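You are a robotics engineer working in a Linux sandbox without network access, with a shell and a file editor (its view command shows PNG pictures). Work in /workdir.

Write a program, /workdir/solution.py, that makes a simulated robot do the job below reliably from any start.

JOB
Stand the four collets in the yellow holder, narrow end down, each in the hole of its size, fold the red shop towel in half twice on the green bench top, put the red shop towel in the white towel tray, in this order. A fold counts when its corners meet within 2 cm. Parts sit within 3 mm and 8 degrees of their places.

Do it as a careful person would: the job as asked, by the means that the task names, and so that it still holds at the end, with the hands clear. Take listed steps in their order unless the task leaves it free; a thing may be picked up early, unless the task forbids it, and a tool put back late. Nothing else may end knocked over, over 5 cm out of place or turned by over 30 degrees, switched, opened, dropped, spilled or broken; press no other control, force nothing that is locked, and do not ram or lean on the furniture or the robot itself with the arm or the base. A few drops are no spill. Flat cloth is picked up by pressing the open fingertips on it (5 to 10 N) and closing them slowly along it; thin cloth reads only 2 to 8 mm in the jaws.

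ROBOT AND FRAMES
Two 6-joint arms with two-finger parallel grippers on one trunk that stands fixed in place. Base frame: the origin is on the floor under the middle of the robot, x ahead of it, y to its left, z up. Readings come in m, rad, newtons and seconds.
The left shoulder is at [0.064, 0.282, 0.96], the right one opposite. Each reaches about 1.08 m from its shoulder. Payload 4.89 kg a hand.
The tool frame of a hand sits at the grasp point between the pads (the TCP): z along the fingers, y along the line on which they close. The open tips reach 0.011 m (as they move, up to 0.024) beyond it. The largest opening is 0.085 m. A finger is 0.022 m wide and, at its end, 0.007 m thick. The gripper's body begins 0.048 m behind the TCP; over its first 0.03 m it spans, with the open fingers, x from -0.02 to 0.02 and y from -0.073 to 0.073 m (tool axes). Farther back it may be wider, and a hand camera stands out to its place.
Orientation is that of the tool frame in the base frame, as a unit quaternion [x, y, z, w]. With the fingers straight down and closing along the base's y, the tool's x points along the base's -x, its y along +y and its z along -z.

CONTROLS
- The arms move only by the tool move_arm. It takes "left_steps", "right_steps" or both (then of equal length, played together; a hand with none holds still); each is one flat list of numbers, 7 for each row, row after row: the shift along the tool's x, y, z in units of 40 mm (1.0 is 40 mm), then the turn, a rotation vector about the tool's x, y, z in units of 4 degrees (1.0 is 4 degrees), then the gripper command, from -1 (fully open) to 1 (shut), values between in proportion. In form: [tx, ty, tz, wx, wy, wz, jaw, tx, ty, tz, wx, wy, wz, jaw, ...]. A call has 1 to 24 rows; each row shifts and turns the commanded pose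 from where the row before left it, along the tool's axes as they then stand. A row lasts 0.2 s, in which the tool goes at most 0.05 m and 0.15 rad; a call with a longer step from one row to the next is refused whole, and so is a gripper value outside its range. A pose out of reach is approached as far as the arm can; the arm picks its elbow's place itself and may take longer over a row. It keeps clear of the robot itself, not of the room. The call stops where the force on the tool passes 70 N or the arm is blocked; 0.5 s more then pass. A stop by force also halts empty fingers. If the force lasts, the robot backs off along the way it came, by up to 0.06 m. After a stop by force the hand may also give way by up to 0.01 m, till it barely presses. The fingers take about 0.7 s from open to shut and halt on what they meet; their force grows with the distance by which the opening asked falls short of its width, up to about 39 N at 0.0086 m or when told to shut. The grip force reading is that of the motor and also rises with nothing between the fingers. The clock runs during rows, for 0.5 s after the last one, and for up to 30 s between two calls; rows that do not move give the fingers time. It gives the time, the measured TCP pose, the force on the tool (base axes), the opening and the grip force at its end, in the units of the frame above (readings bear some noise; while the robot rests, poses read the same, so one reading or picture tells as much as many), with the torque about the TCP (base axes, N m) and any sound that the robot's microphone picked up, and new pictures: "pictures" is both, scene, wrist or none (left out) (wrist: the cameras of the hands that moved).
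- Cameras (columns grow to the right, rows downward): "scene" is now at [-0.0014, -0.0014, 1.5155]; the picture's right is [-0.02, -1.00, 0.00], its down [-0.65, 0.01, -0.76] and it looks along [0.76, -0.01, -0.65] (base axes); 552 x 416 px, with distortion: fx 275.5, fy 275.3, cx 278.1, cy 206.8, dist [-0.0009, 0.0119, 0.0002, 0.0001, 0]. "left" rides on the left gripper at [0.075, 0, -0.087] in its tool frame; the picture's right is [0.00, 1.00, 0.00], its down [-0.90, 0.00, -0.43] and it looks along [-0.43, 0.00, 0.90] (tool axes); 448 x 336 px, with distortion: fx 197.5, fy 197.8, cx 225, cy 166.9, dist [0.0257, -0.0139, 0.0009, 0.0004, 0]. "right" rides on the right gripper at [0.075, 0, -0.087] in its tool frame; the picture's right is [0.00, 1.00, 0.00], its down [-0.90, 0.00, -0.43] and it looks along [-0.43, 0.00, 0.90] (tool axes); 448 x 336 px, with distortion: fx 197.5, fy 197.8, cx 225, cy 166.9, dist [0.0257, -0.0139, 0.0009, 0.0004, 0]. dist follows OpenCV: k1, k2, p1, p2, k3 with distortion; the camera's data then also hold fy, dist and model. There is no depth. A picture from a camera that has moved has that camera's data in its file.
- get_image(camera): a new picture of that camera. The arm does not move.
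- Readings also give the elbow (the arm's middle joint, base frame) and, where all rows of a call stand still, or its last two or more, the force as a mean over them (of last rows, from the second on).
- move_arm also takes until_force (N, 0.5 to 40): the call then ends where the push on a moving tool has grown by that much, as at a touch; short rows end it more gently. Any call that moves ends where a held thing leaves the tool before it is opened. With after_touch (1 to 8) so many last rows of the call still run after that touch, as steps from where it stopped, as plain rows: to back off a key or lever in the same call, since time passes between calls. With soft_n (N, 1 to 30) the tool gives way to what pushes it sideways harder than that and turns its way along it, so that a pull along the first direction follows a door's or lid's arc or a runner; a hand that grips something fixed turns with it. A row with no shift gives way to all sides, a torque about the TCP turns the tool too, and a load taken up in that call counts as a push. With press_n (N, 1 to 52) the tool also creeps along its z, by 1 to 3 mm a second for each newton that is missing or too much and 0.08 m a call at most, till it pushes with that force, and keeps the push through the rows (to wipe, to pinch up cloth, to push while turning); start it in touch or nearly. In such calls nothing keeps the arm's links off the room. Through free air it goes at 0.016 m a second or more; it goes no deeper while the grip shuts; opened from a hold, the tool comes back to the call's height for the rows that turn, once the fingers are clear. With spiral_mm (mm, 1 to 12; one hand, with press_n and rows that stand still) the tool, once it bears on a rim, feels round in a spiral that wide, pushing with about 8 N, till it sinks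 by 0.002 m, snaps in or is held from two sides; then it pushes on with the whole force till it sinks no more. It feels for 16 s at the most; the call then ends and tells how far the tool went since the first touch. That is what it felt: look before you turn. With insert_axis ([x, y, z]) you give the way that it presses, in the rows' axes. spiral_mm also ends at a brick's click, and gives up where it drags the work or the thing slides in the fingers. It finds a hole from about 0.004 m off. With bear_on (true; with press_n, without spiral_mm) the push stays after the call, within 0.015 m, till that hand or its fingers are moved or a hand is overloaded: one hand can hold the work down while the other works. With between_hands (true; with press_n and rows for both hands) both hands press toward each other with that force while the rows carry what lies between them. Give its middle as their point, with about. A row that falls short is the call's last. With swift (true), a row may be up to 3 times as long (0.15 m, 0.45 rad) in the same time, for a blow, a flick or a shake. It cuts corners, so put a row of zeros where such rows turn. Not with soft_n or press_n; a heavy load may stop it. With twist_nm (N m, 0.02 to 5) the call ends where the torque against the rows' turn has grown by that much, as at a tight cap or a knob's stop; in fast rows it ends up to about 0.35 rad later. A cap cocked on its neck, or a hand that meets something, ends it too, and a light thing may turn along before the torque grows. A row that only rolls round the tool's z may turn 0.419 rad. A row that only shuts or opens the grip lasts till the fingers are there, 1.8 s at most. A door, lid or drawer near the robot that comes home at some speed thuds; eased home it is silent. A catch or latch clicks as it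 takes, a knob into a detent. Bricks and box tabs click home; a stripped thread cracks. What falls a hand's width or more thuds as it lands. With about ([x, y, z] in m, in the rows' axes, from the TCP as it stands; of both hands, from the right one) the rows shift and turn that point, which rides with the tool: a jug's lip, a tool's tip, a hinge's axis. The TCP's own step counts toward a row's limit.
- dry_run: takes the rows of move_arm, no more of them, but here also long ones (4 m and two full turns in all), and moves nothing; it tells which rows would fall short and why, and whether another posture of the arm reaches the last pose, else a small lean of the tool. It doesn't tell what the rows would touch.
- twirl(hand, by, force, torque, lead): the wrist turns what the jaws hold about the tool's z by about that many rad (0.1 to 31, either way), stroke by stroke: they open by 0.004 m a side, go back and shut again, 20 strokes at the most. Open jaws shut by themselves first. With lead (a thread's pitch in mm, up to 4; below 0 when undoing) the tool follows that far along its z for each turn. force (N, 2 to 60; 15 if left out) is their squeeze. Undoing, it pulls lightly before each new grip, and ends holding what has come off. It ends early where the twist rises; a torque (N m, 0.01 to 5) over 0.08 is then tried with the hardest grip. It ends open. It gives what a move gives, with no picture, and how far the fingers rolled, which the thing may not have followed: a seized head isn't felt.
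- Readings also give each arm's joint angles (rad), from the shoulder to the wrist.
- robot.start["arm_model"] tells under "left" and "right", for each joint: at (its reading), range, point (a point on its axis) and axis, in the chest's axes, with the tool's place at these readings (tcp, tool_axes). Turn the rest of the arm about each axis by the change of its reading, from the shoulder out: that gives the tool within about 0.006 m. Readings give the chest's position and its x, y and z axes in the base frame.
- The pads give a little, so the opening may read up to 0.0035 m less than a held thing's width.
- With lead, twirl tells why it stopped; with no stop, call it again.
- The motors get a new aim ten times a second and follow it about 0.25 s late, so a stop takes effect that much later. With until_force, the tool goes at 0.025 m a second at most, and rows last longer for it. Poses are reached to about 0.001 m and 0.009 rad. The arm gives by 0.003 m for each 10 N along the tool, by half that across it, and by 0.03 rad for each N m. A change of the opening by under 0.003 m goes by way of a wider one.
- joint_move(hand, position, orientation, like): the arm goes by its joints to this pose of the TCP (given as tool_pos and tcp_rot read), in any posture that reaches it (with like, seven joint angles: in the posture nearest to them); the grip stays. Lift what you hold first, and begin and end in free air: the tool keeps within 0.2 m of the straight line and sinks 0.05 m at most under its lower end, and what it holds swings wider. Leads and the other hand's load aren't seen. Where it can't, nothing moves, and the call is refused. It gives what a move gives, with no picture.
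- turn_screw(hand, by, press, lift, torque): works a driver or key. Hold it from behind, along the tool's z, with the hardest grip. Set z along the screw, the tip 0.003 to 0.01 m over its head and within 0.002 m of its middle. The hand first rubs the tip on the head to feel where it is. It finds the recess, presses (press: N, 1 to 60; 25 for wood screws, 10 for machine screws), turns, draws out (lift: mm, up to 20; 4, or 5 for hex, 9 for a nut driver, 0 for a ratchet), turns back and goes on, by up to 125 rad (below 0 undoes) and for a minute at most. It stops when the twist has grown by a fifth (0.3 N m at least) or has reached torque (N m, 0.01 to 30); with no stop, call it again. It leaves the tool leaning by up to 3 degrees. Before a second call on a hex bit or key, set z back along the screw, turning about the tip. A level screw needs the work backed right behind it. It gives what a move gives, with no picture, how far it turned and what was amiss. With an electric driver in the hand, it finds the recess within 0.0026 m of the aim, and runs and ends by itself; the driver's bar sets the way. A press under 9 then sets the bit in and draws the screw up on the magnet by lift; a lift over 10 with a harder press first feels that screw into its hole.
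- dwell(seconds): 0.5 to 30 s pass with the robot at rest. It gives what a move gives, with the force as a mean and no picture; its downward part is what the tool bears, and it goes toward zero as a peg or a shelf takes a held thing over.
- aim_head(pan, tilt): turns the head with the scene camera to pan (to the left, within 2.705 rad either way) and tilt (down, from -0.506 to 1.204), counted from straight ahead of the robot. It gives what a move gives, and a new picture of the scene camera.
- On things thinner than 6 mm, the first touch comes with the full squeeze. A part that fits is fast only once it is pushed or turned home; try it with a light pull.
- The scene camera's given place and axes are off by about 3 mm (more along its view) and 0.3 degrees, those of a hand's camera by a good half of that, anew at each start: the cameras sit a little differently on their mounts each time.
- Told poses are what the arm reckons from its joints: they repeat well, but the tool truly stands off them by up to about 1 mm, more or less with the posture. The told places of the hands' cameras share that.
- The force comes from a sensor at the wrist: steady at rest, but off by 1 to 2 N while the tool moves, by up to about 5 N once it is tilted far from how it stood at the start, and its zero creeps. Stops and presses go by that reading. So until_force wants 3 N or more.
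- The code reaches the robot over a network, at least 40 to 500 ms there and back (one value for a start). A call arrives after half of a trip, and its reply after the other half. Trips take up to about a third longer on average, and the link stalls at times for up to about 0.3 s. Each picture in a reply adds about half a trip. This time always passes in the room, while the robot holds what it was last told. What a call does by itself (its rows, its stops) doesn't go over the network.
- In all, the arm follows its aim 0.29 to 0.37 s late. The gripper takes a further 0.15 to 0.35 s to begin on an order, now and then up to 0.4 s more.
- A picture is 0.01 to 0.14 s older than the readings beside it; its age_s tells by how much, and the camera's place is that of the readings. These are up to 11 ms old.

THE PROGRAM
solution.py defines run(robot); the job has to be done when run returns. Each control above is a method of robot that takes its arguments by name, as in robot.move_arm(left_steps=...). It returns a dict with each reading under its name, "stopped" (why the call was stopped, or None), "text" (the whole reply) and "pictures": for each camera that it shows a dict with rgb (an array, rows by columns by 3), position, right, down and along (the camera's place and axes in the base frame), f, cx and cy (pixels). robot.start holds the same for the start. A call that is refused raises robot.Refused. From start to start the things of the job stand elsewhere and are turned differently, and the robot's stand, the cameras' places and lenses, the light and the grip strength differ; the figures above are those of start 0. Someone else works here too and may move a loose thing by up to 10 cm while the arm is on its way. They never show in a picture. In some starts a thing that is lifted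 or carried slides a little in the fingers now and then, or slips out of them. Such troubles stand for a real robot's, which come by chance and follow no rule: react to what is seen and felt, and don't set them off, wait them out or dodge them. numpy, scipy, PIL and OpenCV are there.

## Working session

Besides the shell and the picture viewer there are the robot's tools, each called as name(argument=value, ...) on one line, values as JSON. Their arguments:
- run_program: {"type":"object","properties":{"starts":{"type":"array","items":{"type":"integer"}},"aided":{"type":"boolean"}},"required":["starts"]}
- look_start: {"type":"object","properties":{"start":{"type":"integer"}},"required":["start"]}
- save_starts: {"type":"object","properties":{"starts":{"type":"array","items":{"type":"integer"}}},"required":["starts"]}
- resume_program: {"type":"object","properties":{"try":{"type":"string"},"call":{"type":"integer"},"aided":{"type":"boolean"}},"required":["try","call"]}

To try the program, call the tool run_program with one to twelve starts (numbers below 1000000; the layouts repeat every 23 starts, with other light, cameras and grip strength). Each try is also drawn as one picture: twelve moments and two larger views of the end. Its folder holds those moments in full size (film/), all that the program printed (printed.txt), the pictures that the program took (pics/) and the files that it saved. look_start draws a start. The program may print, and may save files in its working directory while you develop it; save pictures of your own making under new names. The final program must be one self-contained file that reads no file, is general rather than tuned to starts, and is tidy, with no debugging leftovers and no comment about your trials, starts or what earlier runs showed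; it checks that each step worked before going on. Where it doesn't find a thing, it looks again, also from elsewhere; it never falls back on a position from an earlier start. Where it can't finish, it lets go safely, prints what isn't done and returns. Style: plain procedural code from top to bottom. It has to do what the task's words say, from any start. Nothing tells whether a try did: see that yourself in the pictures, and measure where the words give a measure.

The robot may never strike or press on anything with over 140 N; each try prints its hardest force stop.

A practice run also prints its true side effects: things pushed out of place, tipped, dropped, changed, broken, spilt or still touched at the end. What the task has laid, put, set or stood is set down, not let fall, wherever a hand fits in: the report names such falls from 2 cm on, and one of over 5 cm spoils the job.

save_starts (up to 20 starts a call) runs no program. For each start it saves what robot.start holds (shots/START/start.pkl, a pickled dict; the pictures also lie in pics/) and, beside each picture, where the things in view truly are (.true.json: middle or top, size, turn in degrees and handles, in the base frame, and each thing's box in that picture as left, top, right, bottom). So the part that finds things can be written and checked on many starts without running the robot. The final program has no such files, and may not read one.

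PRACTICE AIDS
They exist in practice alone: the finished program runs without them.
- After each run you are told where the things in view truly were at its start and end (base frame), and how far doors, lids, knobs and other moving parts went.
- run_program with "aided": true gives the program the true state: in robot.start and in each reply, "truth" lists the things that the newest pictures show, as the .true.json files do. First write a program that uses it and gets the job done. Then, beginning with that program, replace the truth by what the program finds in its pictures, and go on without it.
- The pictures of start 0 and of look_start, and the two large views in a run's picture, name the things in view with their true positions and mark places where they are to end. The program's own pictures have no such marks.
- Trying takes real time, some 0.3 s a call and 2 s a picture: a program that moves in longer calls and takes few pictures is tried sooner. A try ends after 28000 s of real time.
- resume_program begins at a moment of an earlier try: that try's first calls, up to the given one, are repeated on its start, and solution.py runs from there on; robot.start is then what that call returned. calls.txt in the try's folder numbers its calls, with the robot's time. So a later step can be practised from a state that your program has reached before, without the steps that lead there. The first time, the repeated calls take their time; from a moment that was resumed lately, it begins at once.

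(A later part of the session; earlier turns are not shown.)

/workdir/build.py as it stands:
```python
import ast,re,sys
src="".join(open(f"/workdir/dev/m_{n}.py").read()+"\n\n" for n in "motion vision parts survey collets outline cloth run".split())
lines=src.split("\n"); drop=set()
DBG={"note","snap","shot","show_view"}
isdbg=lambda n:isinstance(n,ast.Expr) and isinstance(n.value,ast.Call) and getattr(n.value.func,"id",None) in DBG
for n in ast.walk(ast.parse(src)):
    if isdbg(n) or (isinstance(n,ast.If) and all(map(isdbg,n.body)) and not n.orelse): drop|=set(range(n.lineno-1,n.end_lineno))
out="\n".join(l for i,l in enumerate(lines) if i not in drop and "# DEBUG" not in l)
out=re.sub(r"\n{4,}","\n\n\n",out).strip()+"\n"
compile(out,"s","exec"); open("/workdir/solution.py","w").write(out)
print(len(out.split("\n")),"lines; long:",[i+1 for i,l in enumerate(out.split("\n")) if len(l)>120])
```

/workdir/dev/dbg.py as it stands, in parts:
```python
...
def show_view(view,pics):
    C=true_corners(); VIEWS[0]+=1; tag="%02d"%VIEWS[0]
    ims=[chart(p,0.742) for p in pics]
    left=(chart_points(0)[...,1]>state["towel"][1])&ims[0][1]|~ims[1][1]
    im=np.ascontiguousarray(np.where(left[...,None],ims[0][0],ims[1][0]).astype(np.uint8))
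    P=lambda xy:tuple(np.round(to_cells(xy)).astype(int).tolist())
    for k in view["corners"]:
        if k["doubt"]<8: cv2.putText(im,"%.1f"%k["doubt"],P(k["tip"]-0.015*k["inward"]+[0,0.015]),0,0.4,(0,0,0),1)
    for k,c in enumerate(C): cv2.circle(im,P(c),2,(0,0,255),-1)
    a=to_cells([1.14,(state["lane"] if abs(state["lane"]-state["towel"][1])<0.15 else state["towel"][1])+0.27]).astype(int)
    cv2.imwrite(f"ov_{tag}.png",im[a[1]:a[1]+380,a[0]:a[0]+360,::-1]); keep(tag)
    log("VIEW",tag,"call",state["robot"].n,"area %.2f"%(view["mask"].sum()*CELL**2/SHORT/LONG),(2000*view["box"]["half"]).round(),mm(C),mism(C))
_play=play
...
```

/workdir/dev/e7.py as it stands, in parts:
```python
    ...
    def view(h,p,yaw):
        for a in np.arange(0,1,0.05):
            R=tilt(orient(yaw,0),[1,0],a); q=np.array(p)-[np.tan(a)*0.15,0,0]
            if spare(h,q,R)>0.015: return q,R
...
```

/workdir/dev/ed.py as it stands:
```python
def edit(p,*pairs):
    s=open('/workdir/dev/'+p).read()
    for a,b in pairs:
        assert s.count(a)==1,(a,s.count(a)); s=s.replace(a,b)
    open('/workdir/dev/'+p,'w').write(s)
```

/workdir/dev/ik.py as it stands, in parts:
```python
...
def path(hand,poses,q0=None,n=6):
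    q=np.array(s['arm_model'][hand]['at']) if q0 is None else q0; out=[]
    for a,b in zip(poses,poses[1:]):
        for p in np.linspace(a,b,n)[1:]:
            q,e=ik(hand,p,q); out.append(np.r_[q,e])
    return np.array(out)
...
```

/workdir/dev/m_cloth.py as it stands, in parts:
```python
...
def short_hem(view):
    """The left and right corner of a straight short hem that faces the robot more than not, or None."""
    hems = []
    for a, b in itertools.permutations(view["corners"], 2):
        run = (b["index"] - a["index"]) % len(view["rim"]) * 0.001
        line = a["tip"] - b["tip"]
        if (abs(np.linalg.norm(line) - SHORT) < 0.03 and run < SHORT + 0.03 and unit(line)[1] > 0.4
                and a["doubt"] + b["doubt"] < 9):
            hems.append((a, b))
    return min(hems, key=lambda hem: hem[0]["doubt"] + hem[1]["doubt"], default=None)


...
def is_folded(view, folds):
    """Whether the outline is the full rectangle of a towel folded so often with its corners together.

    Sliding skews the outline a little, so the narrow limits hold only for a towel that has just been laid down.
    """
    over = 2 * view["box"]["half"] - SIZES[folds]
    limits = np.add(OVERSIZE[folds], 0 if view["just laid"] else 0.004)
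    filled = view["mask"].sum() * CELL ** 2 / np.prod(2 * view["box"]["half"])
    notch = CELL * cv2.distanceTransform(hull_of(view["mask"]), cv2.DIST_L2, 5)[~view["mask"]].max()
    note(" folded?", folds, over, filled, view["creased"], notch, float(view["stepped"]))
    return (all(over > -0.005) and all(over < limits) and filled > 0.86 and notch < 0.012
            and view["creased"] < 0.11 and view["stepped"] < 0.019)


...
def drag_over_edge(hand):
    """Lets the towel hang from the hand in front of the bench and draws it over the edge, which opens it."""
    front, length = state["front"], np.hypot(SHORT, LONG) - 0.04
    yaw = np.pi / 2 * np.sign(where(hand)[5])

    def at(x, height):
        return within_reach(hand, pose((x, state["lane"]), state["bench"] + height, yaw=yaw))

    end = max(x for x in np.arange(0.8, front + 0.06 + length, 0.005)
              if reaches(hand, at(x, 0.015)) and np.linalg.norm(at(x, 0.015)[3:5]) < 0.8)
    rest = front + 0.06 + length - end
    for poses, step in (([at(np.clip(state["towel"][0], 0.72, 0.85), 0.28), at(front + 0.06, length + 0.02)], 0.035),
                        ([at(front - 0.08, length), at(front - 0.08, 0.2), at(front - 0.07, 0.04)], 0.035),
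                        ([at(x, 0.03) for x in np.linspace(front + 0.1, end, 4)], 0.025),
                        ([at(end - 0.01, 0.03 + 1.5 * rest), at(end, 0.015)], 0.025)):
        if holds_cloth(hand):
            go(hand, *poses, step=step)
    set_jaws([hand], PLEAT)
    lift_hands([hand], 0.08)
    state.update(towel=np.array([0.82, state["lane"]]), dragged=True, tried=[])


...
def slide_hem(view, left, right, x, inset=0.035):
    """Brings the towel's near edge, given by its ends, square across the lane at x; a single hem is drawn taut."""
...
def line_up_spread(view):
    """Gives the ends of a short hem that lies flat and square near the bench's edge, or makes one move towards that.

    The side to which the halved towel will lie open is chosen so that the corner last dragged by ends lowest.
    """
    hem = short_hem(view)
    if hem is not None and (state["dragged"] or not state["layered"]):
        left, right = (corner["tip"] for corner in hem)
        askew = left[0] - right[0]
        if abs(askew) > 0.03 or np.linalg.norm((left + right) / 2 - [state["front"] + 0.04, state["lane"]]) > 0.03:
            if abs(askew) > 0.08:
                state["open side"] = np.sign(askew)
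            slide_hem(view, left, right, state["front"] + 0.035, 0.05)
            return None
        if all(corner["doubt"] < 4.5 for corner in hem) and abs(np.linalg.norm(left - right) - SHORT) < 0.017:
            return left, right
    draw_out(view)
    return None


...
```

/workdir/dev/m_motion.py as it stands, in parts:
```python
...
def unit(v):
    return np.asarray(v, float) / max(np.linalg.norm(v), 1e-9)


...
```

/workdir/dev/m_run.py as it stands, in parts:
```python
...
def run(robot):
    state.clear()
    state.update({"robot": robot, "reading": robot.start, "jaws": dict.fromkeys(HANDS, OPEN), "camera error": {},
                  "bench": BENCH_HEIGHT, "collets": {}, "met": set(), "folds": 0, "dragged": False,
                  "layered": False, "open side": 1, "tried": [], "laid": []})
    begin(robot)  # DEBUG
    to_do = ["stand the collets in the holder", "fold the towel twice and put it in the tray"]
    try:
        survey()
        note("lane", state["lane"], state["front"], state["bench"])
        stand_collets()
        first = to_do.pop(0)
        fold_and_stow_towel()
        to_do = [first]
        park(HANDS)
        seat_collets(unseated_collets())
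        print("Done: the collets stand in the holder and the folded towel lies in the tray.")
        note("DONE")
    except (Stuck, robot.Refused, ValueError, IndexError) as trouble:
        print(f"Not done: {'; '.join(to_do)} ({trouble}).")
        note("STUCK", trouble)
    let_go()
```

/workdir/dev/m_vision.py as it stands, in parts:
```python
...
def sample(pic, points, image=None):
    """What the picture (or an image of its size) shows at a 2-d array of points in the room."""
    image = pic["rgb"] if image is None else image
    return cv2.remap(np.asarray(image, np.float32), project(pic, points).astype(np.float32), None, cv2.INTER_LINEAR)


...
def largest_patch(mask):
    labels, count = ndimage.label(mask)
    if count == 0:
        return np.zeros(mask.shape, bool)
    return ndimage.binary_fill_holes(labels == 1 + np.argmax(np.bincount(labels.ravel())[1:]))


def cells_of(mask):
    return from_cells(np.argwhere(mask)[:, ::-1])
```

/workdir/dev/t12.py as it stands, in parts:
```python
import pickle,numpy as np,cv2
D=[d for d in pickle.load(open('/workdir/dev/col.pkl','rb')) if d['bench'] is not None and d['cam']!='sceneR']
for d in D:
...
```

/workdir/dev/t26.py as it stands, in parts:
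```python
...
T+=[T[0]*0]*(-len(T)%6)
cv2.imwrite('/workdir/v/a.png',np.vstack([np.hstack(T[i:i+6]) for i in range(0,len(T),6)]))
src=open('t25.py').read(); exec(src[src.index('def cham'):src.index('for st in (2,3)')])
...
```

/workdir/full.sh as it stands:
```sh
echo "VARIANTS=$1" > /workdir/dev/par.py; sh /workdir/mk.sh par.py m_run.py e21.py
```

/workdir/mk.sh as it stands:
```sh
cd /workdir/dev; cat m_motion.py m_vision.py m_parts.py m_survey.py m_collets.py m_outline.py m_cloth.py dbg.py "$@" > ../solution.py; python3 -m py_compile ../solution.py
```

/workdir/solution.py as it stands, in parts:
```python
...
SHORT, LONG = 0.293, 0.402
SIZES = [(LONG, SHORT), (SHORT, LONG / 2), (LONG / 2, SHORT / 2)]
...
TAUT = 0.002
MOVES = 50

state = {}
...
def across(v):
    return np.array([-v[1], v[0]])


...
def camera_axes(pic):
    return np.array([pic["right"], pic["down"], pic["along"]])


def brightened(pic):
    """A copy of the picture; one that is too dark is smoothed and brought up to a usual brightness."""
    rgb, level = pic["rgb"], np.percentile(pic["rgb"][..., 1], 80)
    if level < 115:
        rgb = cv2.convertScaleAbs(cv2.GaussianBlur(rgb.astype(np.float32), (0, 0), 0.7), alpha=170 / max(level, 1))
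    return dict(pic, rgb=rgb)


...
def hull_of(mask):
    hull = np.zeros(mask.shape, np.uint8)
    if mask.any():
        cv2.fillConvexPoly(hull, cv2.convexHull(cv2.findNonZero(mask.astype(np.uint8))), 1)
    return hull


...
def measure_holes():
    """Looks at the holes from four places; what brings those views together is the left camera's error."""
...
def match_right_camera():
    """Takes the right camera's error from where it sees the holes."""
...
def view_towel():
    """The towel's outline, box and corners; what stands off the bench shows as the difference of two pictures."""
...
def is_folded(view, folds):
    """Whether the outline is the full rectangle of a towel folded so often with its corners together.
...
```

```bash
cd /workdir && cat > dev/t30.py <<'E'
import glob,json,sys,numpy as np,cv2
sys.path.insert(0,'/workdir')
import solution as S
from multiprocessing import Pool
np.set_printoptions(precision=1,suppress=True,linewidth=200)
def load(f):
    j=json.load(open(f[:-3]+'json')); p={k:(np.array(v) if isinstance(v,list) else v) for k,v in j.items()}
    p['rgb']=cv2.imread(f)[:,:,::-1].copy(); cam=f.split('_')[-1][:-4]
    p=dict(S.brightened(p),opening=0.085)
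    p['position']=p['position']-S.state['camera error'].get(cam,np.zeros(3))@S.camera_axes(p)
    return p
def setup(d):
    fs=[f for f in sorted(glob.glob(d+'/pics/*.png')) if '/000_' not in f and 'scene' not in f]
    S.state.clear(); S.state.update({'bench':0.74,'camera error':{},'folds':2,'laid':[]})
    P=np.array([json.load(open(f[:-3]+'json'))['position'] for f in fs])
    S.state['holder']={'middle':P[1:5,:2].mean(0),'axis':np.array([1.,0]),'half':S.HOLDER_HALF,'height':S.HOLDER_HEIGHT}
    q=iter(fs[1:]); S.picture=lambda c:load(next(q)); S.go=lambda*a,**k:None; S.park=lambda*a:None; S.eye_pose=lambda*a:None
    S.measure_holes(); S.match_right_camera()
    return fs,P
def measures(view,folds):
    over = 2 * view["box"]["half"] - S.SIZES[folds]
    filled = view["mask"].sum() * S.CELL ** 2 / np.prod(2 * view["box"]["half"])
    notch = S.CELL * cv2.distanceTransform(S.hull_of(view["mask"]), cv2.DIST_L2, 5)[~view["mask"]].max()
    return 'over %s fill %.2f notch %.0f crease %.3f step %.0f'%(over*1000,filled,notch*1000,view['creased'],view['stepped']*1000)
def one(d):
    fs,P=setup(d); out=[]
    for i in range(14,len(fs)-1):
        if 'left' in fs[i] and 'right' in fs[i+1] and P[i,2]>1.12 and P[i+1,2]>1.12 and P[i-1,2]<0.92 and 'right' in fs[i-1] and 'left' in fs[i-2] and P[i-3,2]<0.98 and P[i-5,2]<0.98 :
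            pics=[load(f) for f in fs[i:i+2]]; S.towel_pictures=lambda:pics
            S.state.update(towel=np.array([0.74,P[i:i+2,1].mean()]),laid=[],folds=2)
            try: v=S.view_towel()
            except Exception as e: continue
            b=v['box']; folds=1 if b['half'][0]>0.13 else 2
            if folds==1: continue
            S.state['folds']=folds
            cs=[b['middle']+s*b['half'][0]*b['axis']+t*b['half'][1]*S.across(b['axis']) for s in(1,-1) for t in(1,-1)]
            cs=sorted(cs,key=lambda c:c[0])
            S.state['laid']=cs[2:] if folds==2 else cs[:2]
            v=S.view_towel()
            out.append('%s #%s %s %s'%(d[-5:],fs[i+1].split('/')[-1][:3],'ok ' if S.is_folded(v,folds) else 'REJ',measures(v,folds)))
    return out
if __name__=='__main__':
    ds=[d for r in sys.argv[1:] for d in sorted(glob.glob(f'/workdir/runs/{r}_*'))]
    with Pool(4) as p:
        for o in p.map(one,ds): print('\n'.join(o))
E
python3 dev/t30.py 081 082
```

```text
46012 #249 ok  over [8.5 3. ] fill 0.99 notch 2 crease 0.019 step 8
46013 #239 REJ over [15.6  5.7] fill 0.93 notch 3 crease 0.120 step 21
46013 #422 ok  over [17.5 -0. ] fill 0.97 notch 3 crease 0.028 step 5
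46014 #248 ok  over [11.5  4.5] fill 0.97 notch 3 crease 0.017 step 6
46015 #312 ok  over [13.1  1.2] fill 0.97 notch 3 crease 0.019 step 5
46016 #256 ok  over [11.5 -1.5] fill 0.98 notch 3 crease 0.103 step 8
46017 #317 ok  over [13.5  1.5] fill 0.97 notch 2 crease 0.097 step 13
46018 #222 ok  over [13.8  3.3] fill 0.96 notch 3 crease 0.025 step 10
46019 #250 ok  over [13.6  3.8] fill 0.96 notch 3 crease 0.018 step 10
46020 #344 ok  over [10.  3.] fill 0.98 notch 2 crease 0.017 step 5
46021 #302 ok  over [13.1  6.6] fill 0.98 notch 2 crease 0.020 step 10
46022 #306 ok  over [11.5  3.7] fill 0.97 notch 3 crease 0.016 step 11
46023 #286 ok  over [11.9  3.7] fill 0.98 notch 2 crease 0.018 step 6
46024 #254 REJ over [17.   3.8] fill 0.95 notch 3 crease 0.065 step 22
46024 #497 REJ over [13.   3.6] fill 0.96 notch 3 crease 0.071 step 20
46024 #714 ok  over [12.9  3.3] fill 0.97 notch 3 crease 0.022 step 12
46025 #283 ok  over [9.7 4.3] fill 0.97 notch 3 crease 0.026 step 8
46026 #261 ok  over [10.6  4.3] fill 0.98 notch 3 crease 0.023 step 6
46027 #259 ok  over [11.1  4.9] fill 0.98 notch 2 crease 0.023 step 8
46028 #251 ok  over [10.9  5.1] fill 0.97 notch 2 crease 0.020 step 10
46029 #265 REJ over [13.7  7.5] fill 0.95 notch 3 crease 0.027 step 21
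46029 #544 ok  over [11.8  5.3] fill 0.97 notch 2 crease 0.017 step 8
46030 #263 ok  over [8.4 4.7] fill 0.98 notch 3 crease 0.022 step 5
46031 #252 ok  over [10.1  2.1] fill 0.98 notch 2 crease 0.019 step 5
46032 #252 ok  over [10.4  6.1] fill 0.98 notch 2 crease 0.023 step 6
46033 #283 ok  over [8.5 3. ] fill 0.99 notch 2 crease 0.020 step 7
46034 #484 ok  over [11.7  3.6] fill 0.95 notch 3 crease 0.095 step 5
46035 #250 ok  over [8.5 6. ] fill 0.99 notch 2 crease 0.020 step 8
```

```bash
cd /workdir && cat > dev/t31.py <<'E'
import sys; sys.path.insert(0,'/workdir/dev')
from t30 import *
rows=[]
for a in sys.argv[1:]:
    s,n=a.split(':'); d=glob.glob(f'/workdir/runs/*_start{s}')[0]
    fs,P=setup(d); i=[k for k,f in enumerate(fs) if f.split('/')[-1][:3]==n][0]-1
    pics=[load(f) for f in fs[i:i+2]]; S.towel_pictures=lambda:pics
    S.state.update(towel=np.array([0.74,P[i:i+2,1].mean()]),laid=[],folds=2)
    v=S.view_towel(); m=v['box']['middle']
    g=np.dstack([m[0]-np.mgrid[-125:125,-155:155][0]*0.0008,m[1]-np.mgrid[-125:125,-155:155][1]*0.0008,np.full((250,310),0.746)])
    ims=[np.clip(S.sample(p,g),0,255).astype(np.uint8)[:,:,::-1].copy() for p in pics]
    cv2.putText(ims[0],a,(2,12),0,0.45,(255,0,255),1)
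    rows.append(np.vstack(ims))
cv2.imwrite('/workdir/v/a.png',np.hstack(rows))
E
ls -d runs/*46010*; python3 dev/t30.py 075; python3 dev/t31.py 46024:254 46024:497 46029:265 46034:484 46013:239
```

```text
runs/075_start46010
46000 #250 ok  over [11.8  5.7] fill 0.97 notch 3 crease 0.022 step 5
46001 #352 ok  over [11.5  4.5] fill 0.97 notch 2 crease 0.019 step 5
46002 #241 ok  over [15.7  2.8] fill 0.94 notch 4 crease 0.019 step 9
46003 #251 ok  over [11.2  5.8] fill 0.97 notch 3 crease 0.021 step 8
46004 #251 ok  over [8.5 3. ] fill 0.99 notch 2 crease 0.018 step 5
46005 #259 ok  over [11.3  2.8] fill 0.98 notch 2 crease 0.023 step 11
46006 #254 ok  over [13.  3.] fill 0.97 notch 2 crease 0.024 step 15
46007 #251 ok  over [10.  3.] fill 0.98 notch 2 crease 0.020 step 7
46008 #251 ok  over [8.5 3. ] fill 0.98 notch 2 crease 0.022 step 6

46010 #325 REJ over [12.1  5.1] fill 0.97 notch 4 crease 0.024 step 23
46011 #252 ok  over [11.6  5.5] fill 0.97 notch 3 crease 0.029 step 6
```

View /workdir/v/a.png

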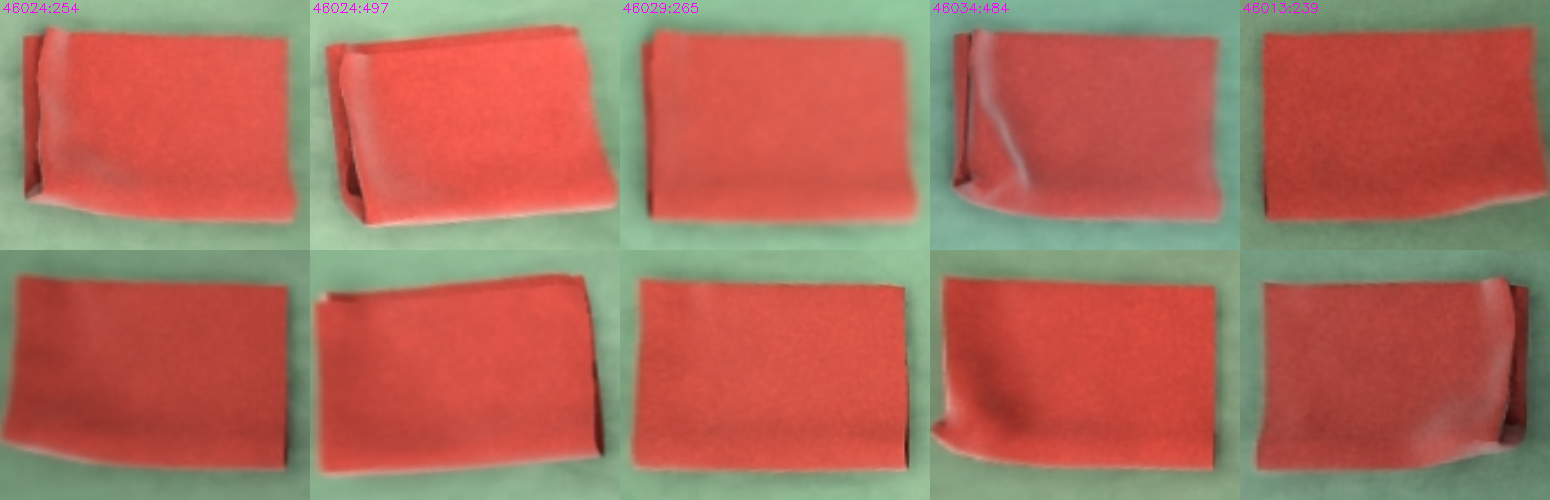

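```bash
cd /workdir && cat > dev/t32.py <<'E'
import sys; sys.path.insert(0,'/workdir/dev')
from t30 import *
np.set_printoptions(precision=3,suppress=True)
s=sys.argv[1]; d=glob.glob(f'/workdir/runs/*_start{s}')[0]
fs,P=setup(d); T=[]
for n in sys.argv[2:]:
    i=[k for k,f in enumerate(fs) if f.split('/')[-1][:3]==n][0]-1
    pics=[load(f) for f in fs[i:i+2]]; S.towel_pictures=lambda:pics
    S.state.update(towel=np.array([0.76,P[i:i+2,1].mean()]),laid=[],folds=0)
    v=S.view_towel(); hem=S.short_hem(v); m=np.array([0.76,-0.05]); c=0.002
    g=np.dstack([m[0]-np.mgrid[-150:150,-150:150][0]*c,m[1]-np.mgrid[-150:150,-150:150][1]*c,np.full((300,300),0.742)])
    im=np.clip(S.sample(pics[1],g),0,255).astype(np.uint8)[:,:,::-1].copy()
    px=lambda xy:tuple((150+(m-xy)/c)[::-1].astype(int).tolist())
    for k in v['corners']: cv2.putText(im,'%.1f'%k['doubt'],px(k['tip']),0,0.4,(0,0,0),1)
    if hem: cv2.arrowedLine(im,px(hem[0]['tip']),px(hem[1]['tip']),(255,0,0),1)
    cv2.putText(im,n,(2,12),0,0.45,(255,0,255),1); T.append(im)
    print(n,'area %.2f'%(v['mask'].sum()*S.CELL**2/S.SHORT/S.LONG),hem and ([h['tip'] for h in hem],'%.3f'%np.linalg.norm(hem[0]['tip']-hem[1]['tip']),[round(h['doubt'],1) for h in hem]))
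T+=[T[0]*0]*(-len(T)%5)
cv2.imwrite('/workdir/v/a.png',np.vstack([np.hstack(T[i:i+5]) for i in range(0,len(T),5)]))
E
python3 dev/t32.py 46034 119 133 146 159 183 195 207 231 243 254 266 277 301 324 355
```

```text
119 area 0.27 ([array([0.742, 0.041]), array([ 0.927, -0.157])], '0.270', [np.float64(3.9), np.float64(4.2)])
133 area 0.44 None
146 area 0.40 None
159 area 0.39 None
183 area 0.49 None
195 area 0.49 ([array([0.65 , 0.115]), array([ 0.606, -0.146])], '0.265', [np.float64(4.5), np.float64(2.6)])
207 area 0.50 ([array([0.656, 0.146]), array([ 0.608, -0.137])], '0.287', [np.float64(3.8), np.float64(1.1)])
231 area 0.52 ([array([0.65 , 0.153]), array([ 0.607, -0.145])], '0.301', [np.float64(4.5), np.float64(0.9)])
243 area 0.53 None
254 area 0.59 None
266 area 0.60 ([array([0.647, 0.154]), array([ 0.609, -0.114])], '0.271', [np.float64(3.0), np.float64(4.1)])
277 area 0.66 ([array([0.647, 0.149]), array([ 0.608, -0.13 ])], '0.282', [np.float64(3.0), np.float64(2.8)])
301 area 0.69 ([array([0.649, 0.148]), array([ 0.606, -0.133])], '0.284', [np.float64(3.1), np.float64(1.7)])
324 area 0.70 ([array([0.651, 0.151]), array([ 0.626, -0.146])], '0.298', [np.float64(3.7), np.float64(1.1)])
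355 area 0.72 None
```

View /workdir/v/a.png

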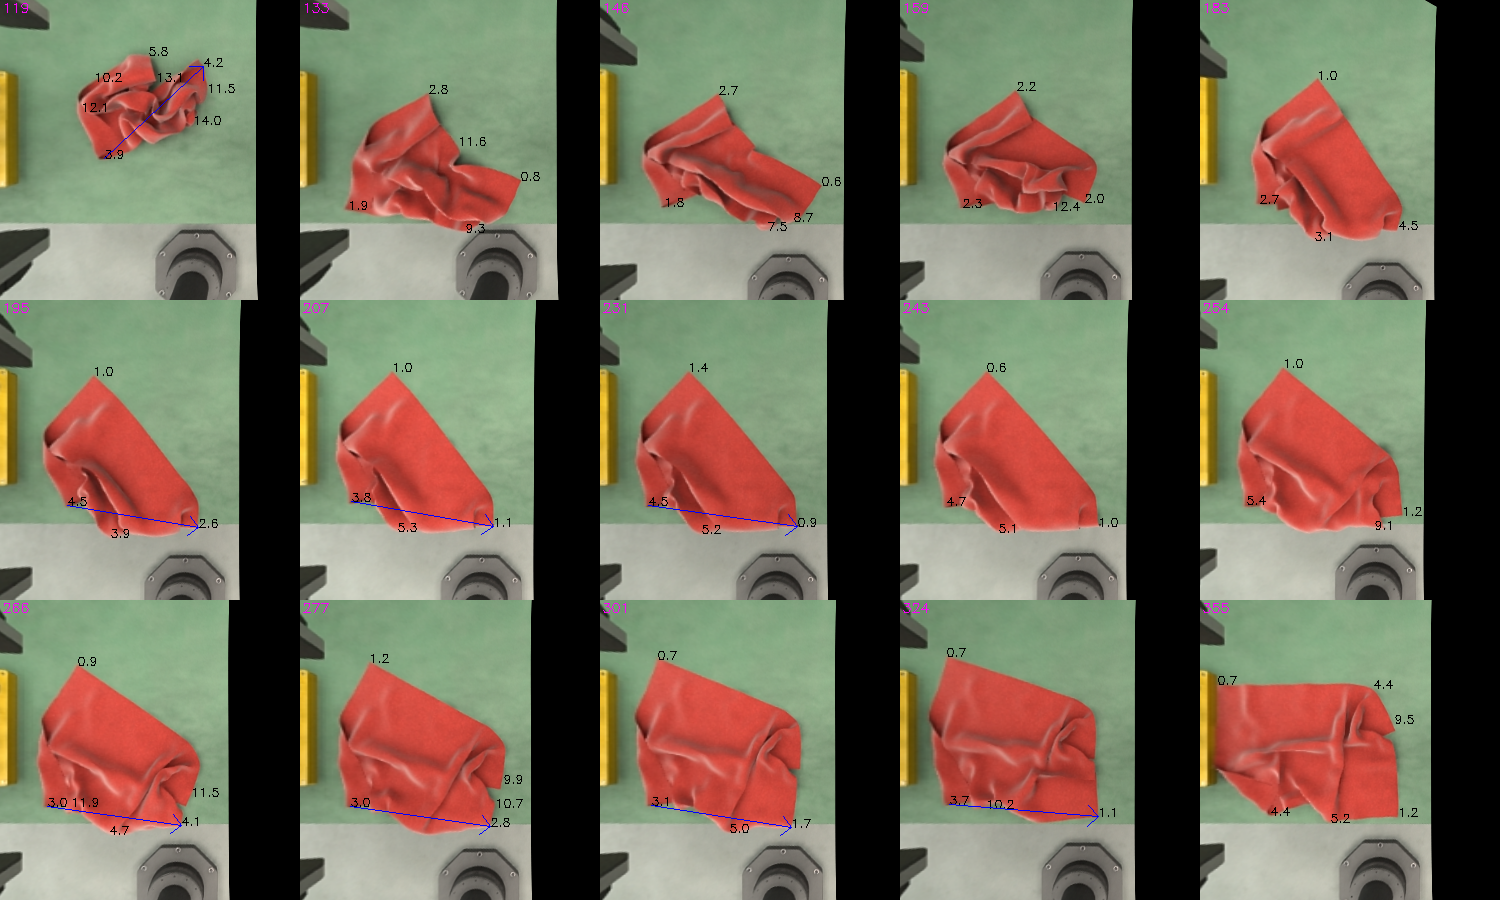

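```bash
cd /workdir && cat > dev/t33.py <<'E'
import sys; sys.path.insert(0,'/workdir/dev')
from t30 import *
def one(d):
    try: fs,P=setup(d)
    except Exception as e: return d[-5:]+' no setup'
    out=[]
    for i in range(14,len(fs)-1):
        if 'left' in fs[i] and 'right' in fs[i+1] and P[i,2]>1.12 and P[i+1,2]>1.12:
            pics=[load(f) for f in fs[i:i+2]]; S.towel_pictures=lambda:pics
            (a,sa),(b,sb)=map(S.red_cells,pics)
            S.state.update(towel=S.cells_of(S.largest_patch(a|b)).mean(0),laid=[],folds=0)
            try: v=S.view_towel()
            except Exception as e: continue
            area=v['mask'].sum()*S.CELL**2/S.SHORT/S.LONG
            fill=v["mask"].sum() * S.CELL ** 2 / np.prod(2 * v["box"]["half"])
            if fill>0.88 and area<0.56: out.append('F'); continue
            hem=S.short_hem(v)
            if not hem: out.append('-'); continue
            a,b=hem; pts=v['rim'].take(a['index']+np.arange((b['index']-a['index'])%len(v['rim'])),0,mode='wrap')
            off=(pts-a['tip'])@S.across(S.unit(a['tip']-b['tip']))*1000
            out.append('[%.2f %.0f %.0f]'%(area,off.min(),off.max()))
    return d[-5:]+' '+''.join(out)
ds=[d for r in sys.argv[1:] for d in sorted(glob.glob(f'/workdir/runs/{r}_*'))]
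with Pool(4) as p: print('\n'.join(p.map(one,ds)))
E
for d in runs/*start23?? runs/*start11[3-9] runs/*start12[0-4]; do echo ${d:5:3}; done | sort | uniq -c; python3 dev/t33.py 075 081 082
```

```text
     12 056
     12 057
      1 066
46000 --[0.97 -2 9][0.96 -2 4]FFFFFF
46001 --[0.93 -2 7][0.96 -2 3]FFFFFF
46002 -[0.95 -2 9][0.95 -3 3]FFFFFF
46003 --[0.96 -0 5][0.97 -1 5]FFFFFF
46004 --[0.92 -1 6][0.97 -2 2]FFFFFF
46005 --[0.90 -1 5][0.95 -3 3]FFFFFF
46006 -[0.91 -2 7][0.97 -6 1]FFFFFF
46007 --[0.94 -2 7][0.95 -2 3]FFFFFF
46008 --[0.96 -2 5][0.95 -2 4]FFFFFF
46009 
46010 ---[0.93 -2 46][0.96 0 39][0.65 -3 7][0.67 -1 3]FFFFFF
46011 [0.28 1 70]-[0.75 -2 8][0.78 -1 3]FFFFFF
46012 --[0.94 -1 6][0.97 -4 1]FFFFFF
46013 -[0.56 -1 23][0.72 -1 11]FFFF---[0.96 -1 7][0.95 -3 6]FFFFFF
46014 --[0.90 -2 8][0.98 -2 4]FFFFFF
46015 ----[0.97 -1 6][0.97 -1 6]FFFFFF
46016 --[0.85 -1 6][0.95 -2 1]FFFFFF
46017 --[0.74 -2 8][0.88 -2 3]FFFFFF
46018 -[0.53 -2 31][0.68 -1 17]FFFFFF
46019 --[0.93 -2 6][0.94 -2 3]FFFFFF
46020 ---[0.92 -3 10][0.97 -2 3]FFFFFF
46021 -[0.95 -1 9][0.95 -2 4]FFFFFF
46022 -[0.90 -2 5][0.98 -4 1]FFFFFF
46023 --[0.96 -2 7][0.95 -4 2]FFFFFF
46024 --[0.92 -1 7][0.96 -3 3]FFFFF--FF--[0.89 -1 5][0.96 -2 2]FFFF--------[0.67 -2 7][0.73 -2 3]FFFFFF
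46025 -[0.97 -1 6][0.97 -2 4]FFFFFF
46026 --[0.95 -1 6][0.97 -1 5]FFFFFF
46027 --[0.92 -2 7][0.95 -1 3]FFFFFF
46028 --[0.92 -1 6][0.98 -2 2]FFFFFF
46029 -[0.91 -2 6][0.97 -1 3]FFFFF------[0.52 -4 1][0.54 -1 5]-[0.92 -2 8][0.94 -2 6]FFFFFF
46030 --[0.94 -2 7][0.95 -2 3]FFFFFF
46031 --[0.96 -2 6][0.96 -4 2]FFFFFF
46032 --[0.90 -2 5][0.96 -2 1]FFFFFF
46033 --[0.82 -2 6][0.84 -2 3]FFFFFF
46034 [0.27 0 69]----[0.49 -15 48][0.50 -8 42][0.51 -5 41][0.52 -4 41]--[0.60 -9 37][0.66 -10 33][0.67 -12 28][0.69 -12 28][0.72 -23 18][0.70 -15 21]-[0.75 -1 6][0.86 -2 2]FFFFFF
46035 --[0.85 -3 6][0.88 -2 2]FFFFFF
```

```bash
cd /workdir && cat > dev/t34.py <<'E'
import sys; sys.path.insert(0,'/workdir/dev')
from t30 import *
def one(d):
    fs,P=setup(d)
    if 'right' not in fs[-2]: return ''
    pics=[load(f) for f in fs[-3:-1]]; S.towel_pictures=lambda:pics
    S.state.update(towel=P[-3:-1,:2].mean(0),laid=[],folds=2)
    v=S.view_towel(); b=v['box']
    cs=[b['middle']+s*b['half'][0]*b['axis']+t*b['half'][1]*S.across(b['axis']) for s in(-1,1) for t in(-1,1)]
    o=[]
    for c in cs[::-1]:
        S.state['laid']=[c]; v=S.view_towel(); o.append('%.3f/%.0f'%(v['creased'],1000*v['stepped']))
    return '%s %s | %s'%(d[-5:],measures(v,2),' '.join(o[:3]))
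ds=[d for r in sys.argv[1:] for d in sorted(glob.glob(f'/workdir/runs/{r}_*'))]
with Pool(4) as p: print('\n'.join(p.map(one,ds)))
E
python3 dev/t34.py 075 081 082; sed -i 's/np.array(\[0.74,P\[i:i+2,1\].mean()\])/S.cells_of(S.largest_patch(S.red_cells(pics[0])[0])).mean(0)/; s/0\.0008/float(sys.argv[1])/g; s/for a in sys.argv\[1:\]/for a in sys.argv[2:]/' dev/t31.py; python3 dev/t31.py 0.0012 46034:431 46034:442 46034:454 46034:507 46034:546
```

```text
46000 over [13.9  5.3] fill 0.97 notch 3 crease 0.021 step 10 | 0.033/4 0.021/7 0.028/6
46001 over [12.4  3.8] fill 0.97 notch 3 crease 0.020 step 10 | 0.032/8 0.021/5 0.027/5
46002 over [14.9 -0.4] fill 0.97 notch 3 crease 0.019 step 11 | 0.035/5 0.020/4 0.027/7
46003 over [11.9  7.1] fill 0.97 notch 3 crease 0.017 step 6 | 0.035/3 0.020/2 0.030/8
46004 over [14.1  3.7] fill 0.97 notch 3 crease 0.019 step 9 | 0.037/3 0.018/9 0.022/4
46005 over [14.5  6. ] fill 0.97 notch 3 crease 0.025 step 13 | 0.022/5 0.019/3 0.023/9
46006 over [13.8  7.6] fill 0.96 notch 4 crease 0.045 step 9 | 0.036/3 0.029/5 0.028/4
46007 over [13.4  6.4] fill 0.96 notch 3 crease 0.019 step 11 | 0.025/4 0.020/4 0.024/5
46008 over [13.3  1.4] fill 0.97 notch 3 crease 0.018 step 4 | 0.032/7 0.016/10 0.019/6

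46010 over [14.3  8.4] fill 0.95 notch 4 crease 0.035 step 21 | 0.019/7 0.016/2 0.016/4
46011 over [15.5  4.3] fill 0.97 notch 3 crease 0.025 step 11 | 0.032/4 0.023/4 0.030/8
46012 over [15.2  7.1] fill 0.95 notch 4 crease 0.020 step 5 | 0.031/5 0.016/5 0.023/5
46013 over [16.8  3.7] fill 0.96 notch 3 crease 0.022 step 4 | 0.024/7 0.022/15 0.032/6
46014 over [13.8  7.3] fill 0.96 notch 3 crease 0.021 step 7 | 0.036/4 0.024/6 0.035/5
46015 over [12.6  4.4] fill 0.97 notch 3 crease 0.022 step 6 | 0.029/5 0.024/7 0.020/5
46016 over [13.9  2.3] fill 0.97 notch 4 crease 0.026 step 14 | 0.036/4 0.051/3 0.025/6
46017 over [17.6  4.6] fill 0.96 notch 4 crease 0.016 step 4 | 0.027/6 0.027/4 0.025/6
46018 over [13.9  4.3] fill 0.97 notch 3 crease 0.024 step 8 | 0.016/12 0.021/3 0.016/6
46019 over [15.9  6. ] fill 0.96 notch 3 crease 0.019 step 3 | 0.033/8 0.018/11 0.022/7
46020 over [10.5  5.8] fill 0.97 notch 3 crease 0.017 step 11 | 0.028/3 0.019/9 0.030/5
46021 over [16.6  6.9] fill 0.97 notch 3 crease 0.019 step 13 | 0.035/8 0.021/8 0.031/6
46022 over [18.1  3.9] fill 0.96 notch 4 crease 0.021 step 3 | 0.034/8 0.025/15 0.023/7
46023 over [11.4  9.3] fill 0.96 notch 2 crease 0.020 step 9 | 0.039/4 0.016/6 0.024/6
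46024 over [14.6  5.2] fill 0.97 notch 3 crease 0.028 step 10 | 0.031/6 0.017/6 0.025/4
46025 over [14.2  3.4] fill 0.96 notch 4 crease 0.025 step 4 | 0.034/5 0.024/8 0.029/12
46026 over [12.1  3.9] fill 0.97 notch 3 crease 0.025 step 4 | 0.033/3 0.020/11 0.027/7
46027 over [15.3  8.5] fill 0.96 notch 3 crease 0.014 step 9 | 0.030/4 0.016/3 0.021/5
46028 over [11.5  4.5] fill 0.98 notch 2 crease 0.024 step 8 | 0.026/4 0.018/7 0.018/4
46029 over [14.3  6.7] fill 0.97 notch 3 crease 0.023 step 7 | 0.020/5 0.021/4 0.028/6
46030 over [12.1  4.2] fill 0.96 notch 3 crease 0.017 step 6 | 0.027/3 0.020/5 0.021/7
46031 over [11.1  3.9] fill 0.96 notch 3 crease 0.020 step 4 | 0.032/5 0.018/3 0.027/5
46032 over [15.7  7.9] fill 0.96 notch 3 crease 0.018 step 8 | 0.034/4 0.017/3 0.027/6
46033 over [11.3  5.9] fill 0.96 notch 3 crease 0.019 step 6 | 0.030/3 0.023/10 0.025/5
46034 over [18.3  5. ] fill 0.96 notch 4 crease 0.021 step 15 | 0.034/11 0.043/3 0.027/5
46035 over [10.1  6.4] fill 0.97 notch 3 crease 0.026 step 6 | 0.024/4 0.024/5 0.021/3Traceback (most recent call last):
  File "/workdir/dev/t31.py", line 6, in <module>
    fs,P=setup(d); i=[k for k,f in enumerate(fs) if f.split('/')[-1][:3]==n][0]-1
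                     ~~~~~~~~~~~~~~~~~~~~~~~~~~~~~~~~~~~~~~~~~~~~~~~~~~~~~~~^^^
IndexError: list index out of range
```

View /workdir/v/a.png

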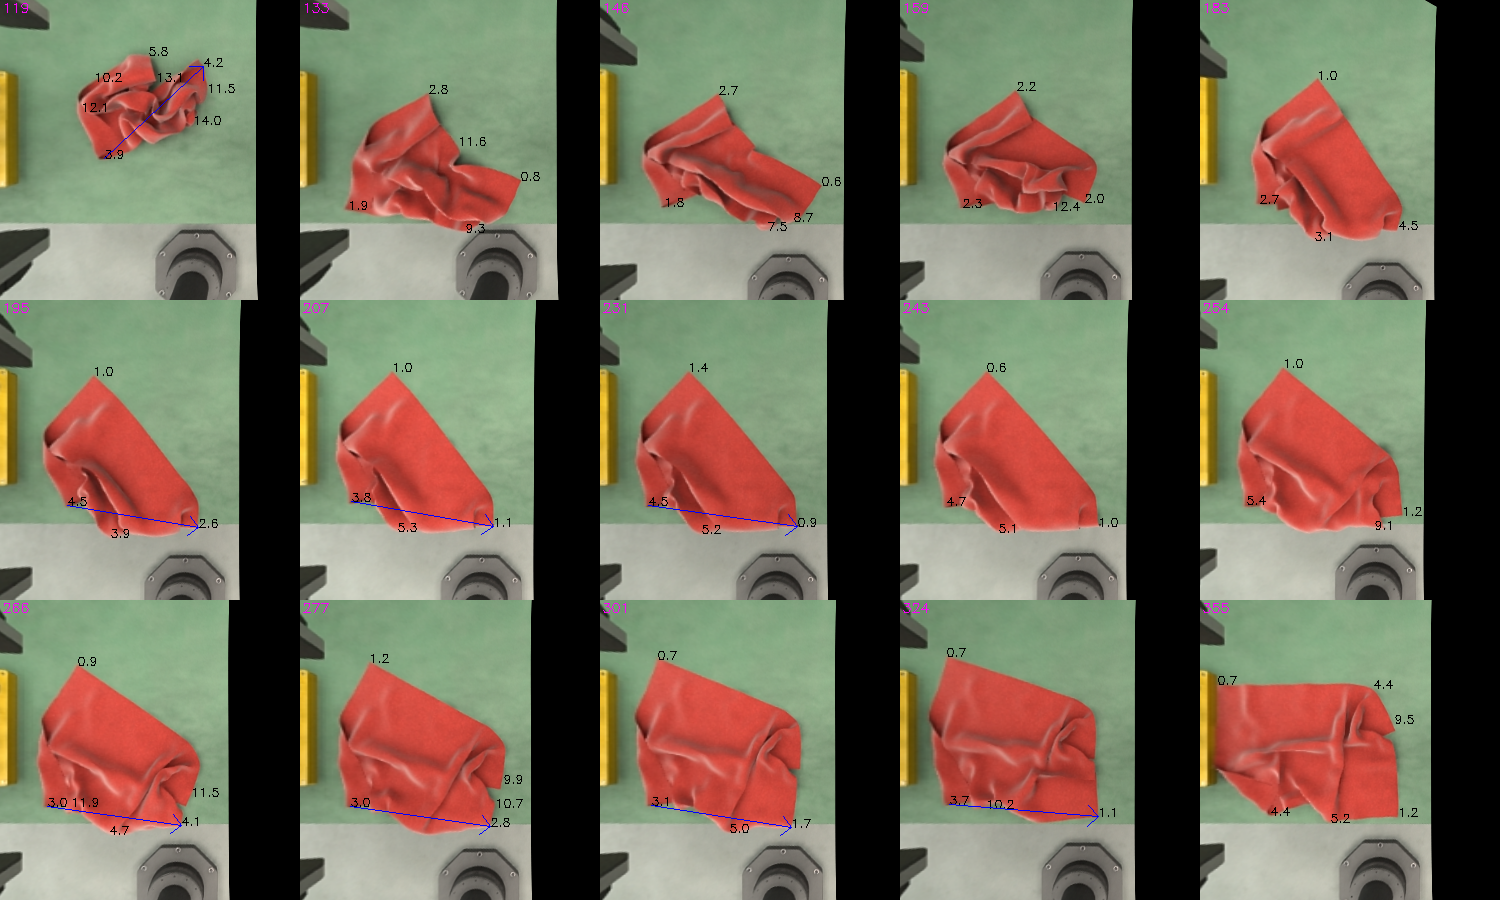

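```bash
cd /workdir && ls runs/082_start46034/pics | grep png | tail -3; n=$(ls runs/082_start46034/pics | grep right.png | tail -1 | cut -c1-3); python3 dev/t31.py 0.0012 46034:431 46034:442 46034:454 46034:507 46034:$n
```

```text
542_right.png
545_right.png
549_left.png
```

View /workdir/v/a.png

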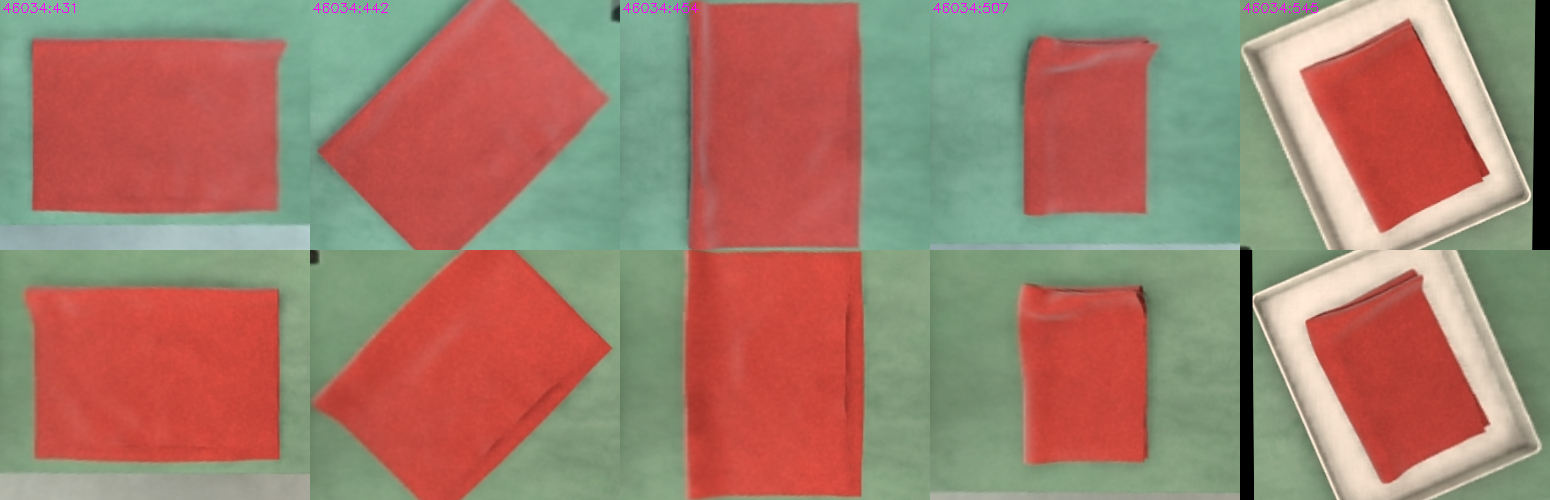

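```bash
cd /workdir && sed 's/if folds==1: continue/if folds==2: continue/; s/ and P\[i-5,2\]<0.98 :/ and P[i-5,2]<1.05:/' dev/t30.py > dev/t35.py && python3 dev/t35.py 075 081 082 | awk '{printf "%s:%s,%s ", substr($1,4), $(NF-2), $NF} END{print ""}'; grep -h "folded?" runs/07[6-9]_*/log.txt runs/080_*/log.txt 2>/dev/null | wc -l; cat dev/e21.py; cat dev/fd.py | head -40
```

```text
0
_begin=begin
def begin(robot):
    _begin(robot); k=int(round(robot.start["left_tool_pos"][0]*1e4))%len(VARIANTS); globals().update(VARIANTS[k]); log("X var",k)
import re,glob,sys
for d in sorted(glob.glob(f'/workdir/runs/{sys.argv[1]}_*')):
    out=[]
    for l in open(d+'/log.txt'):
        m=re.search(r'VIEW.* d ([\d ]+)$',l.strip())
        if m: D=list(map(int,m.group(1).split()))
        if 'folded?' in l:
            k='folded? 1' in l
            n=[float(x) for x in re.findall(r'-?\d*\.\d*',l)]; out.append(f"({max(D[:2]) if k else max(D)}){n[0]*1000:.0f},{n[1]*1000:.0f}"+(f",{n[2]*100:.0f},{n[3]*100:.0f}" if n[3] else '')+(f"n{n[4]*1000:.0f}" if len(n)>4 else "")+(f"s{n[5]*1000:.0f}" if len(n)>5 and n[5] else ""))
    print(d.split('start')[-1],*out)awk: cmd. line:1: (FILENAME=- FNR=1) fatal: attempt to access field -2
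```

```bash
cd /workdir && sed 's/if folds==1: continue/if folds==2: continue/; s/ and P\[i-3,2\]<0.98 and P\[i-5,2\]<0.98 :/ and P[i-3,2]<1.05 and "right" in fs[i-3] and P[i-1,2]<0.89:/' dev/t30.py > dev/t35.py && python3 dev/t35.py 075 081 082 | awk 'NF>3{printf "%s:%s,%s ", substr($1,4), $(NF-2), $NF} END{print ""}'; grep -l "folded?" runs/*/log.txt | cut -c6-8 | uniq -c | tail -8
```

```text
00:0.020,10 01:0.016,9 02:0.020,11 03:0.021,10 04:0.019,7 05:0.021,7 06:0.035,8 07:0.023,6 08:0.035,6 10:0.041,22 11:0.025,7 12:0.018,9 13:0.031,5 13:0.038,8 14:0.017,12 15:0.017,9 16:0.024,7 17:0.019,8 18:0.021,8 19:0.048,7 20:0.022,10 21:0.023,8 22:0.023,10 23:0.019,8 24:0.020,6 24:0.087,14 24:0.020,10 25:0.021,10 26:0.020,6 27:0.024,9 28:0.019,13 29:0.019,15 29:0.024,9 30:0.019,8 31:0.017,6 32:0.021,6 33:0.019,10 34:0.023,8 35:0.026,6 
      1 053
     12 054
     12 066
      1 067
      1 068
      1 069
      1 070
      1 071
```

```bash
cd /workdir/dev && python3 - <<'E'
from ed import edit
edit('m_cloth.py',
('''        run = (b["index"] - a["index"]) % len(view["rim"]) * 0.001
        line = a["tip"] - b["tip"]
        if (abs(np.linalg.norm(line) - SHORT) < 0.03 and run < SHORT + 0.03 and unit(line)[1] > 0.4
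                and a["doubt"] + b["doubt"] < 9):
''','''        between = np.roll(view["rim"], -a["index"], 0)[:b["index"] - a["index"]]
        line = a["tip"] - b["tip"]
        if (abs(np.linalg.norm(line) - SHORT) < 0.03 and unit(line)[1] > 0.4 and a["doubt"] + b["doubt"] < 9
                and 0.001 * len(between) < SHORT + 0.03 and np.ptp(between @ across(unit(line))) < 0.025):
'''),
('view["stepped"] < 0.019','view["stepped"] < 0.016'),
('dragged=True, tried=[])','dragged=True, tried=[], slides=0)'),
('if hem is not None and (state["dragged"] or not state["layered"]):','if hem is not None and (state["dragged"] or not state["layered"]) and state["slides"] < 5:'),
('''            slide_hem(view, left, right, state["front"] + 0.035, 0.05)
''','''            state["slides"] += slide_hem(view, left, right, state["front"] + 0.035, 0.05)
'''))
edit('m_run.py',('"tried": [], "laid": []})','"tried": [], "slides": 0, "laid": []})'))
E
grep -n "^MOVES" m_*.py; sed -i 's/^MOVES = 50/MOVES = 70/' m_*.py; cd ..; python3 build.py; diff dev/final_081.py solution.py; python3 dev/t33.py 082 | cut -c1-110
```

```text
m_motion.py:45:MOVES = 50
1678 lines; long: []
45c45
< MOVES = 50
---
> MOVES = 70
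1206c1206
<         run = (b["index"] - a["index"]) % len(view["rim"]) * 0.001
---
>         between = np.roll(view["rim"], -a["index"], 0)[:b["index"] - a["index"]]
1208,1209c1208,1209
<         if (abs(np.linalg.norm(line) - SHORT) < 0.03 and run < SHORT + 0.03 and unit(line)[1] > 0.4
<                 and a["doubt"] + b["doubt"] < 9):
---
>         if (abs(np.linalg.norm(line) - SHORT) < 0.03 and unit(line)[1] > 0.4 and a["doubt"] + b["doubt"] < 9
>                 and 0.001 * len(between) < SHORT + 0.03 and np.ptp(between @ across(unit(line))) < 0.025):
1230c1230
<             and view["creased"] < 0.11 and view["stepped"] < 0.019)
---
>             and view["creased"] < 0.11 and view["stepped"] < 0.016)
1302c1302
<     state.update(towel=np.array([0.82, state["lane"]]), dragged=True, tried=[])
---
>     state.update(towel=np.array([0.82, state["lane"]]), dragged=True, tried=[], slides=0)
1407c1407
<     if hem is not None and (state["dragged"] or not state["layered"]):
---
>     if hem is not None and (state["dragged"] or not state["layered"]) and state["slides"] < 5:
1413c1413
<             slide_hem(view, left, right, state["front"] + 0.035, 0.05)
---
>             state["slides"] += slide_hem(view, left, right, state["front"] + 0.035, 0.05)
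1664c1664
<                   "layered": False, "open side": 1, "tried": [], "laid": []})
---
>                   "layered": False, "open side": 1, "tried": [], "slides": 0, "laid": []})
46024 --[0.92 -1 7][0.96 -3 3]FFFFF--FF--[0.89 -1 5][0.96 -2 2]FFFF--------[0.67 -2 7][0.73 -2 3]FFFFFF
46025 -[0.97 -1 6][0.97 -2 4]FFFFFF
46026 --[0.95 -1 6][0.97 -1 5]FFFFFF
46027 --[0.92 -2 7][0.95 -1 3]FFFFFF
46028 --[0.92 -1 6][0.98 -2 2]FFFFFF
46029 -[0.91 -2 6][0.97 -1 3]FFFFF------[0.52 -4 1][0.54 -1 5]-[0.92 -2 8][0.94 -2 6]FFFFFF
46030 --[0.94 -2 7][0.95 -2 3]FFFFFF
46031 --[0.96 -2 6][0.96 -4 2]FFFFFF
46032 --[0.90 -2 5][0.96 -2 1]FFFFFF
46033 --[0.82 -2 6][0.84 -2 3]FFFFFF
46034 ------------------[0.75 -1 6][0.86 -2 2]FFFFFF
46035 --[0.85 -3 6][0.88 -2 2]FFFFFF
```

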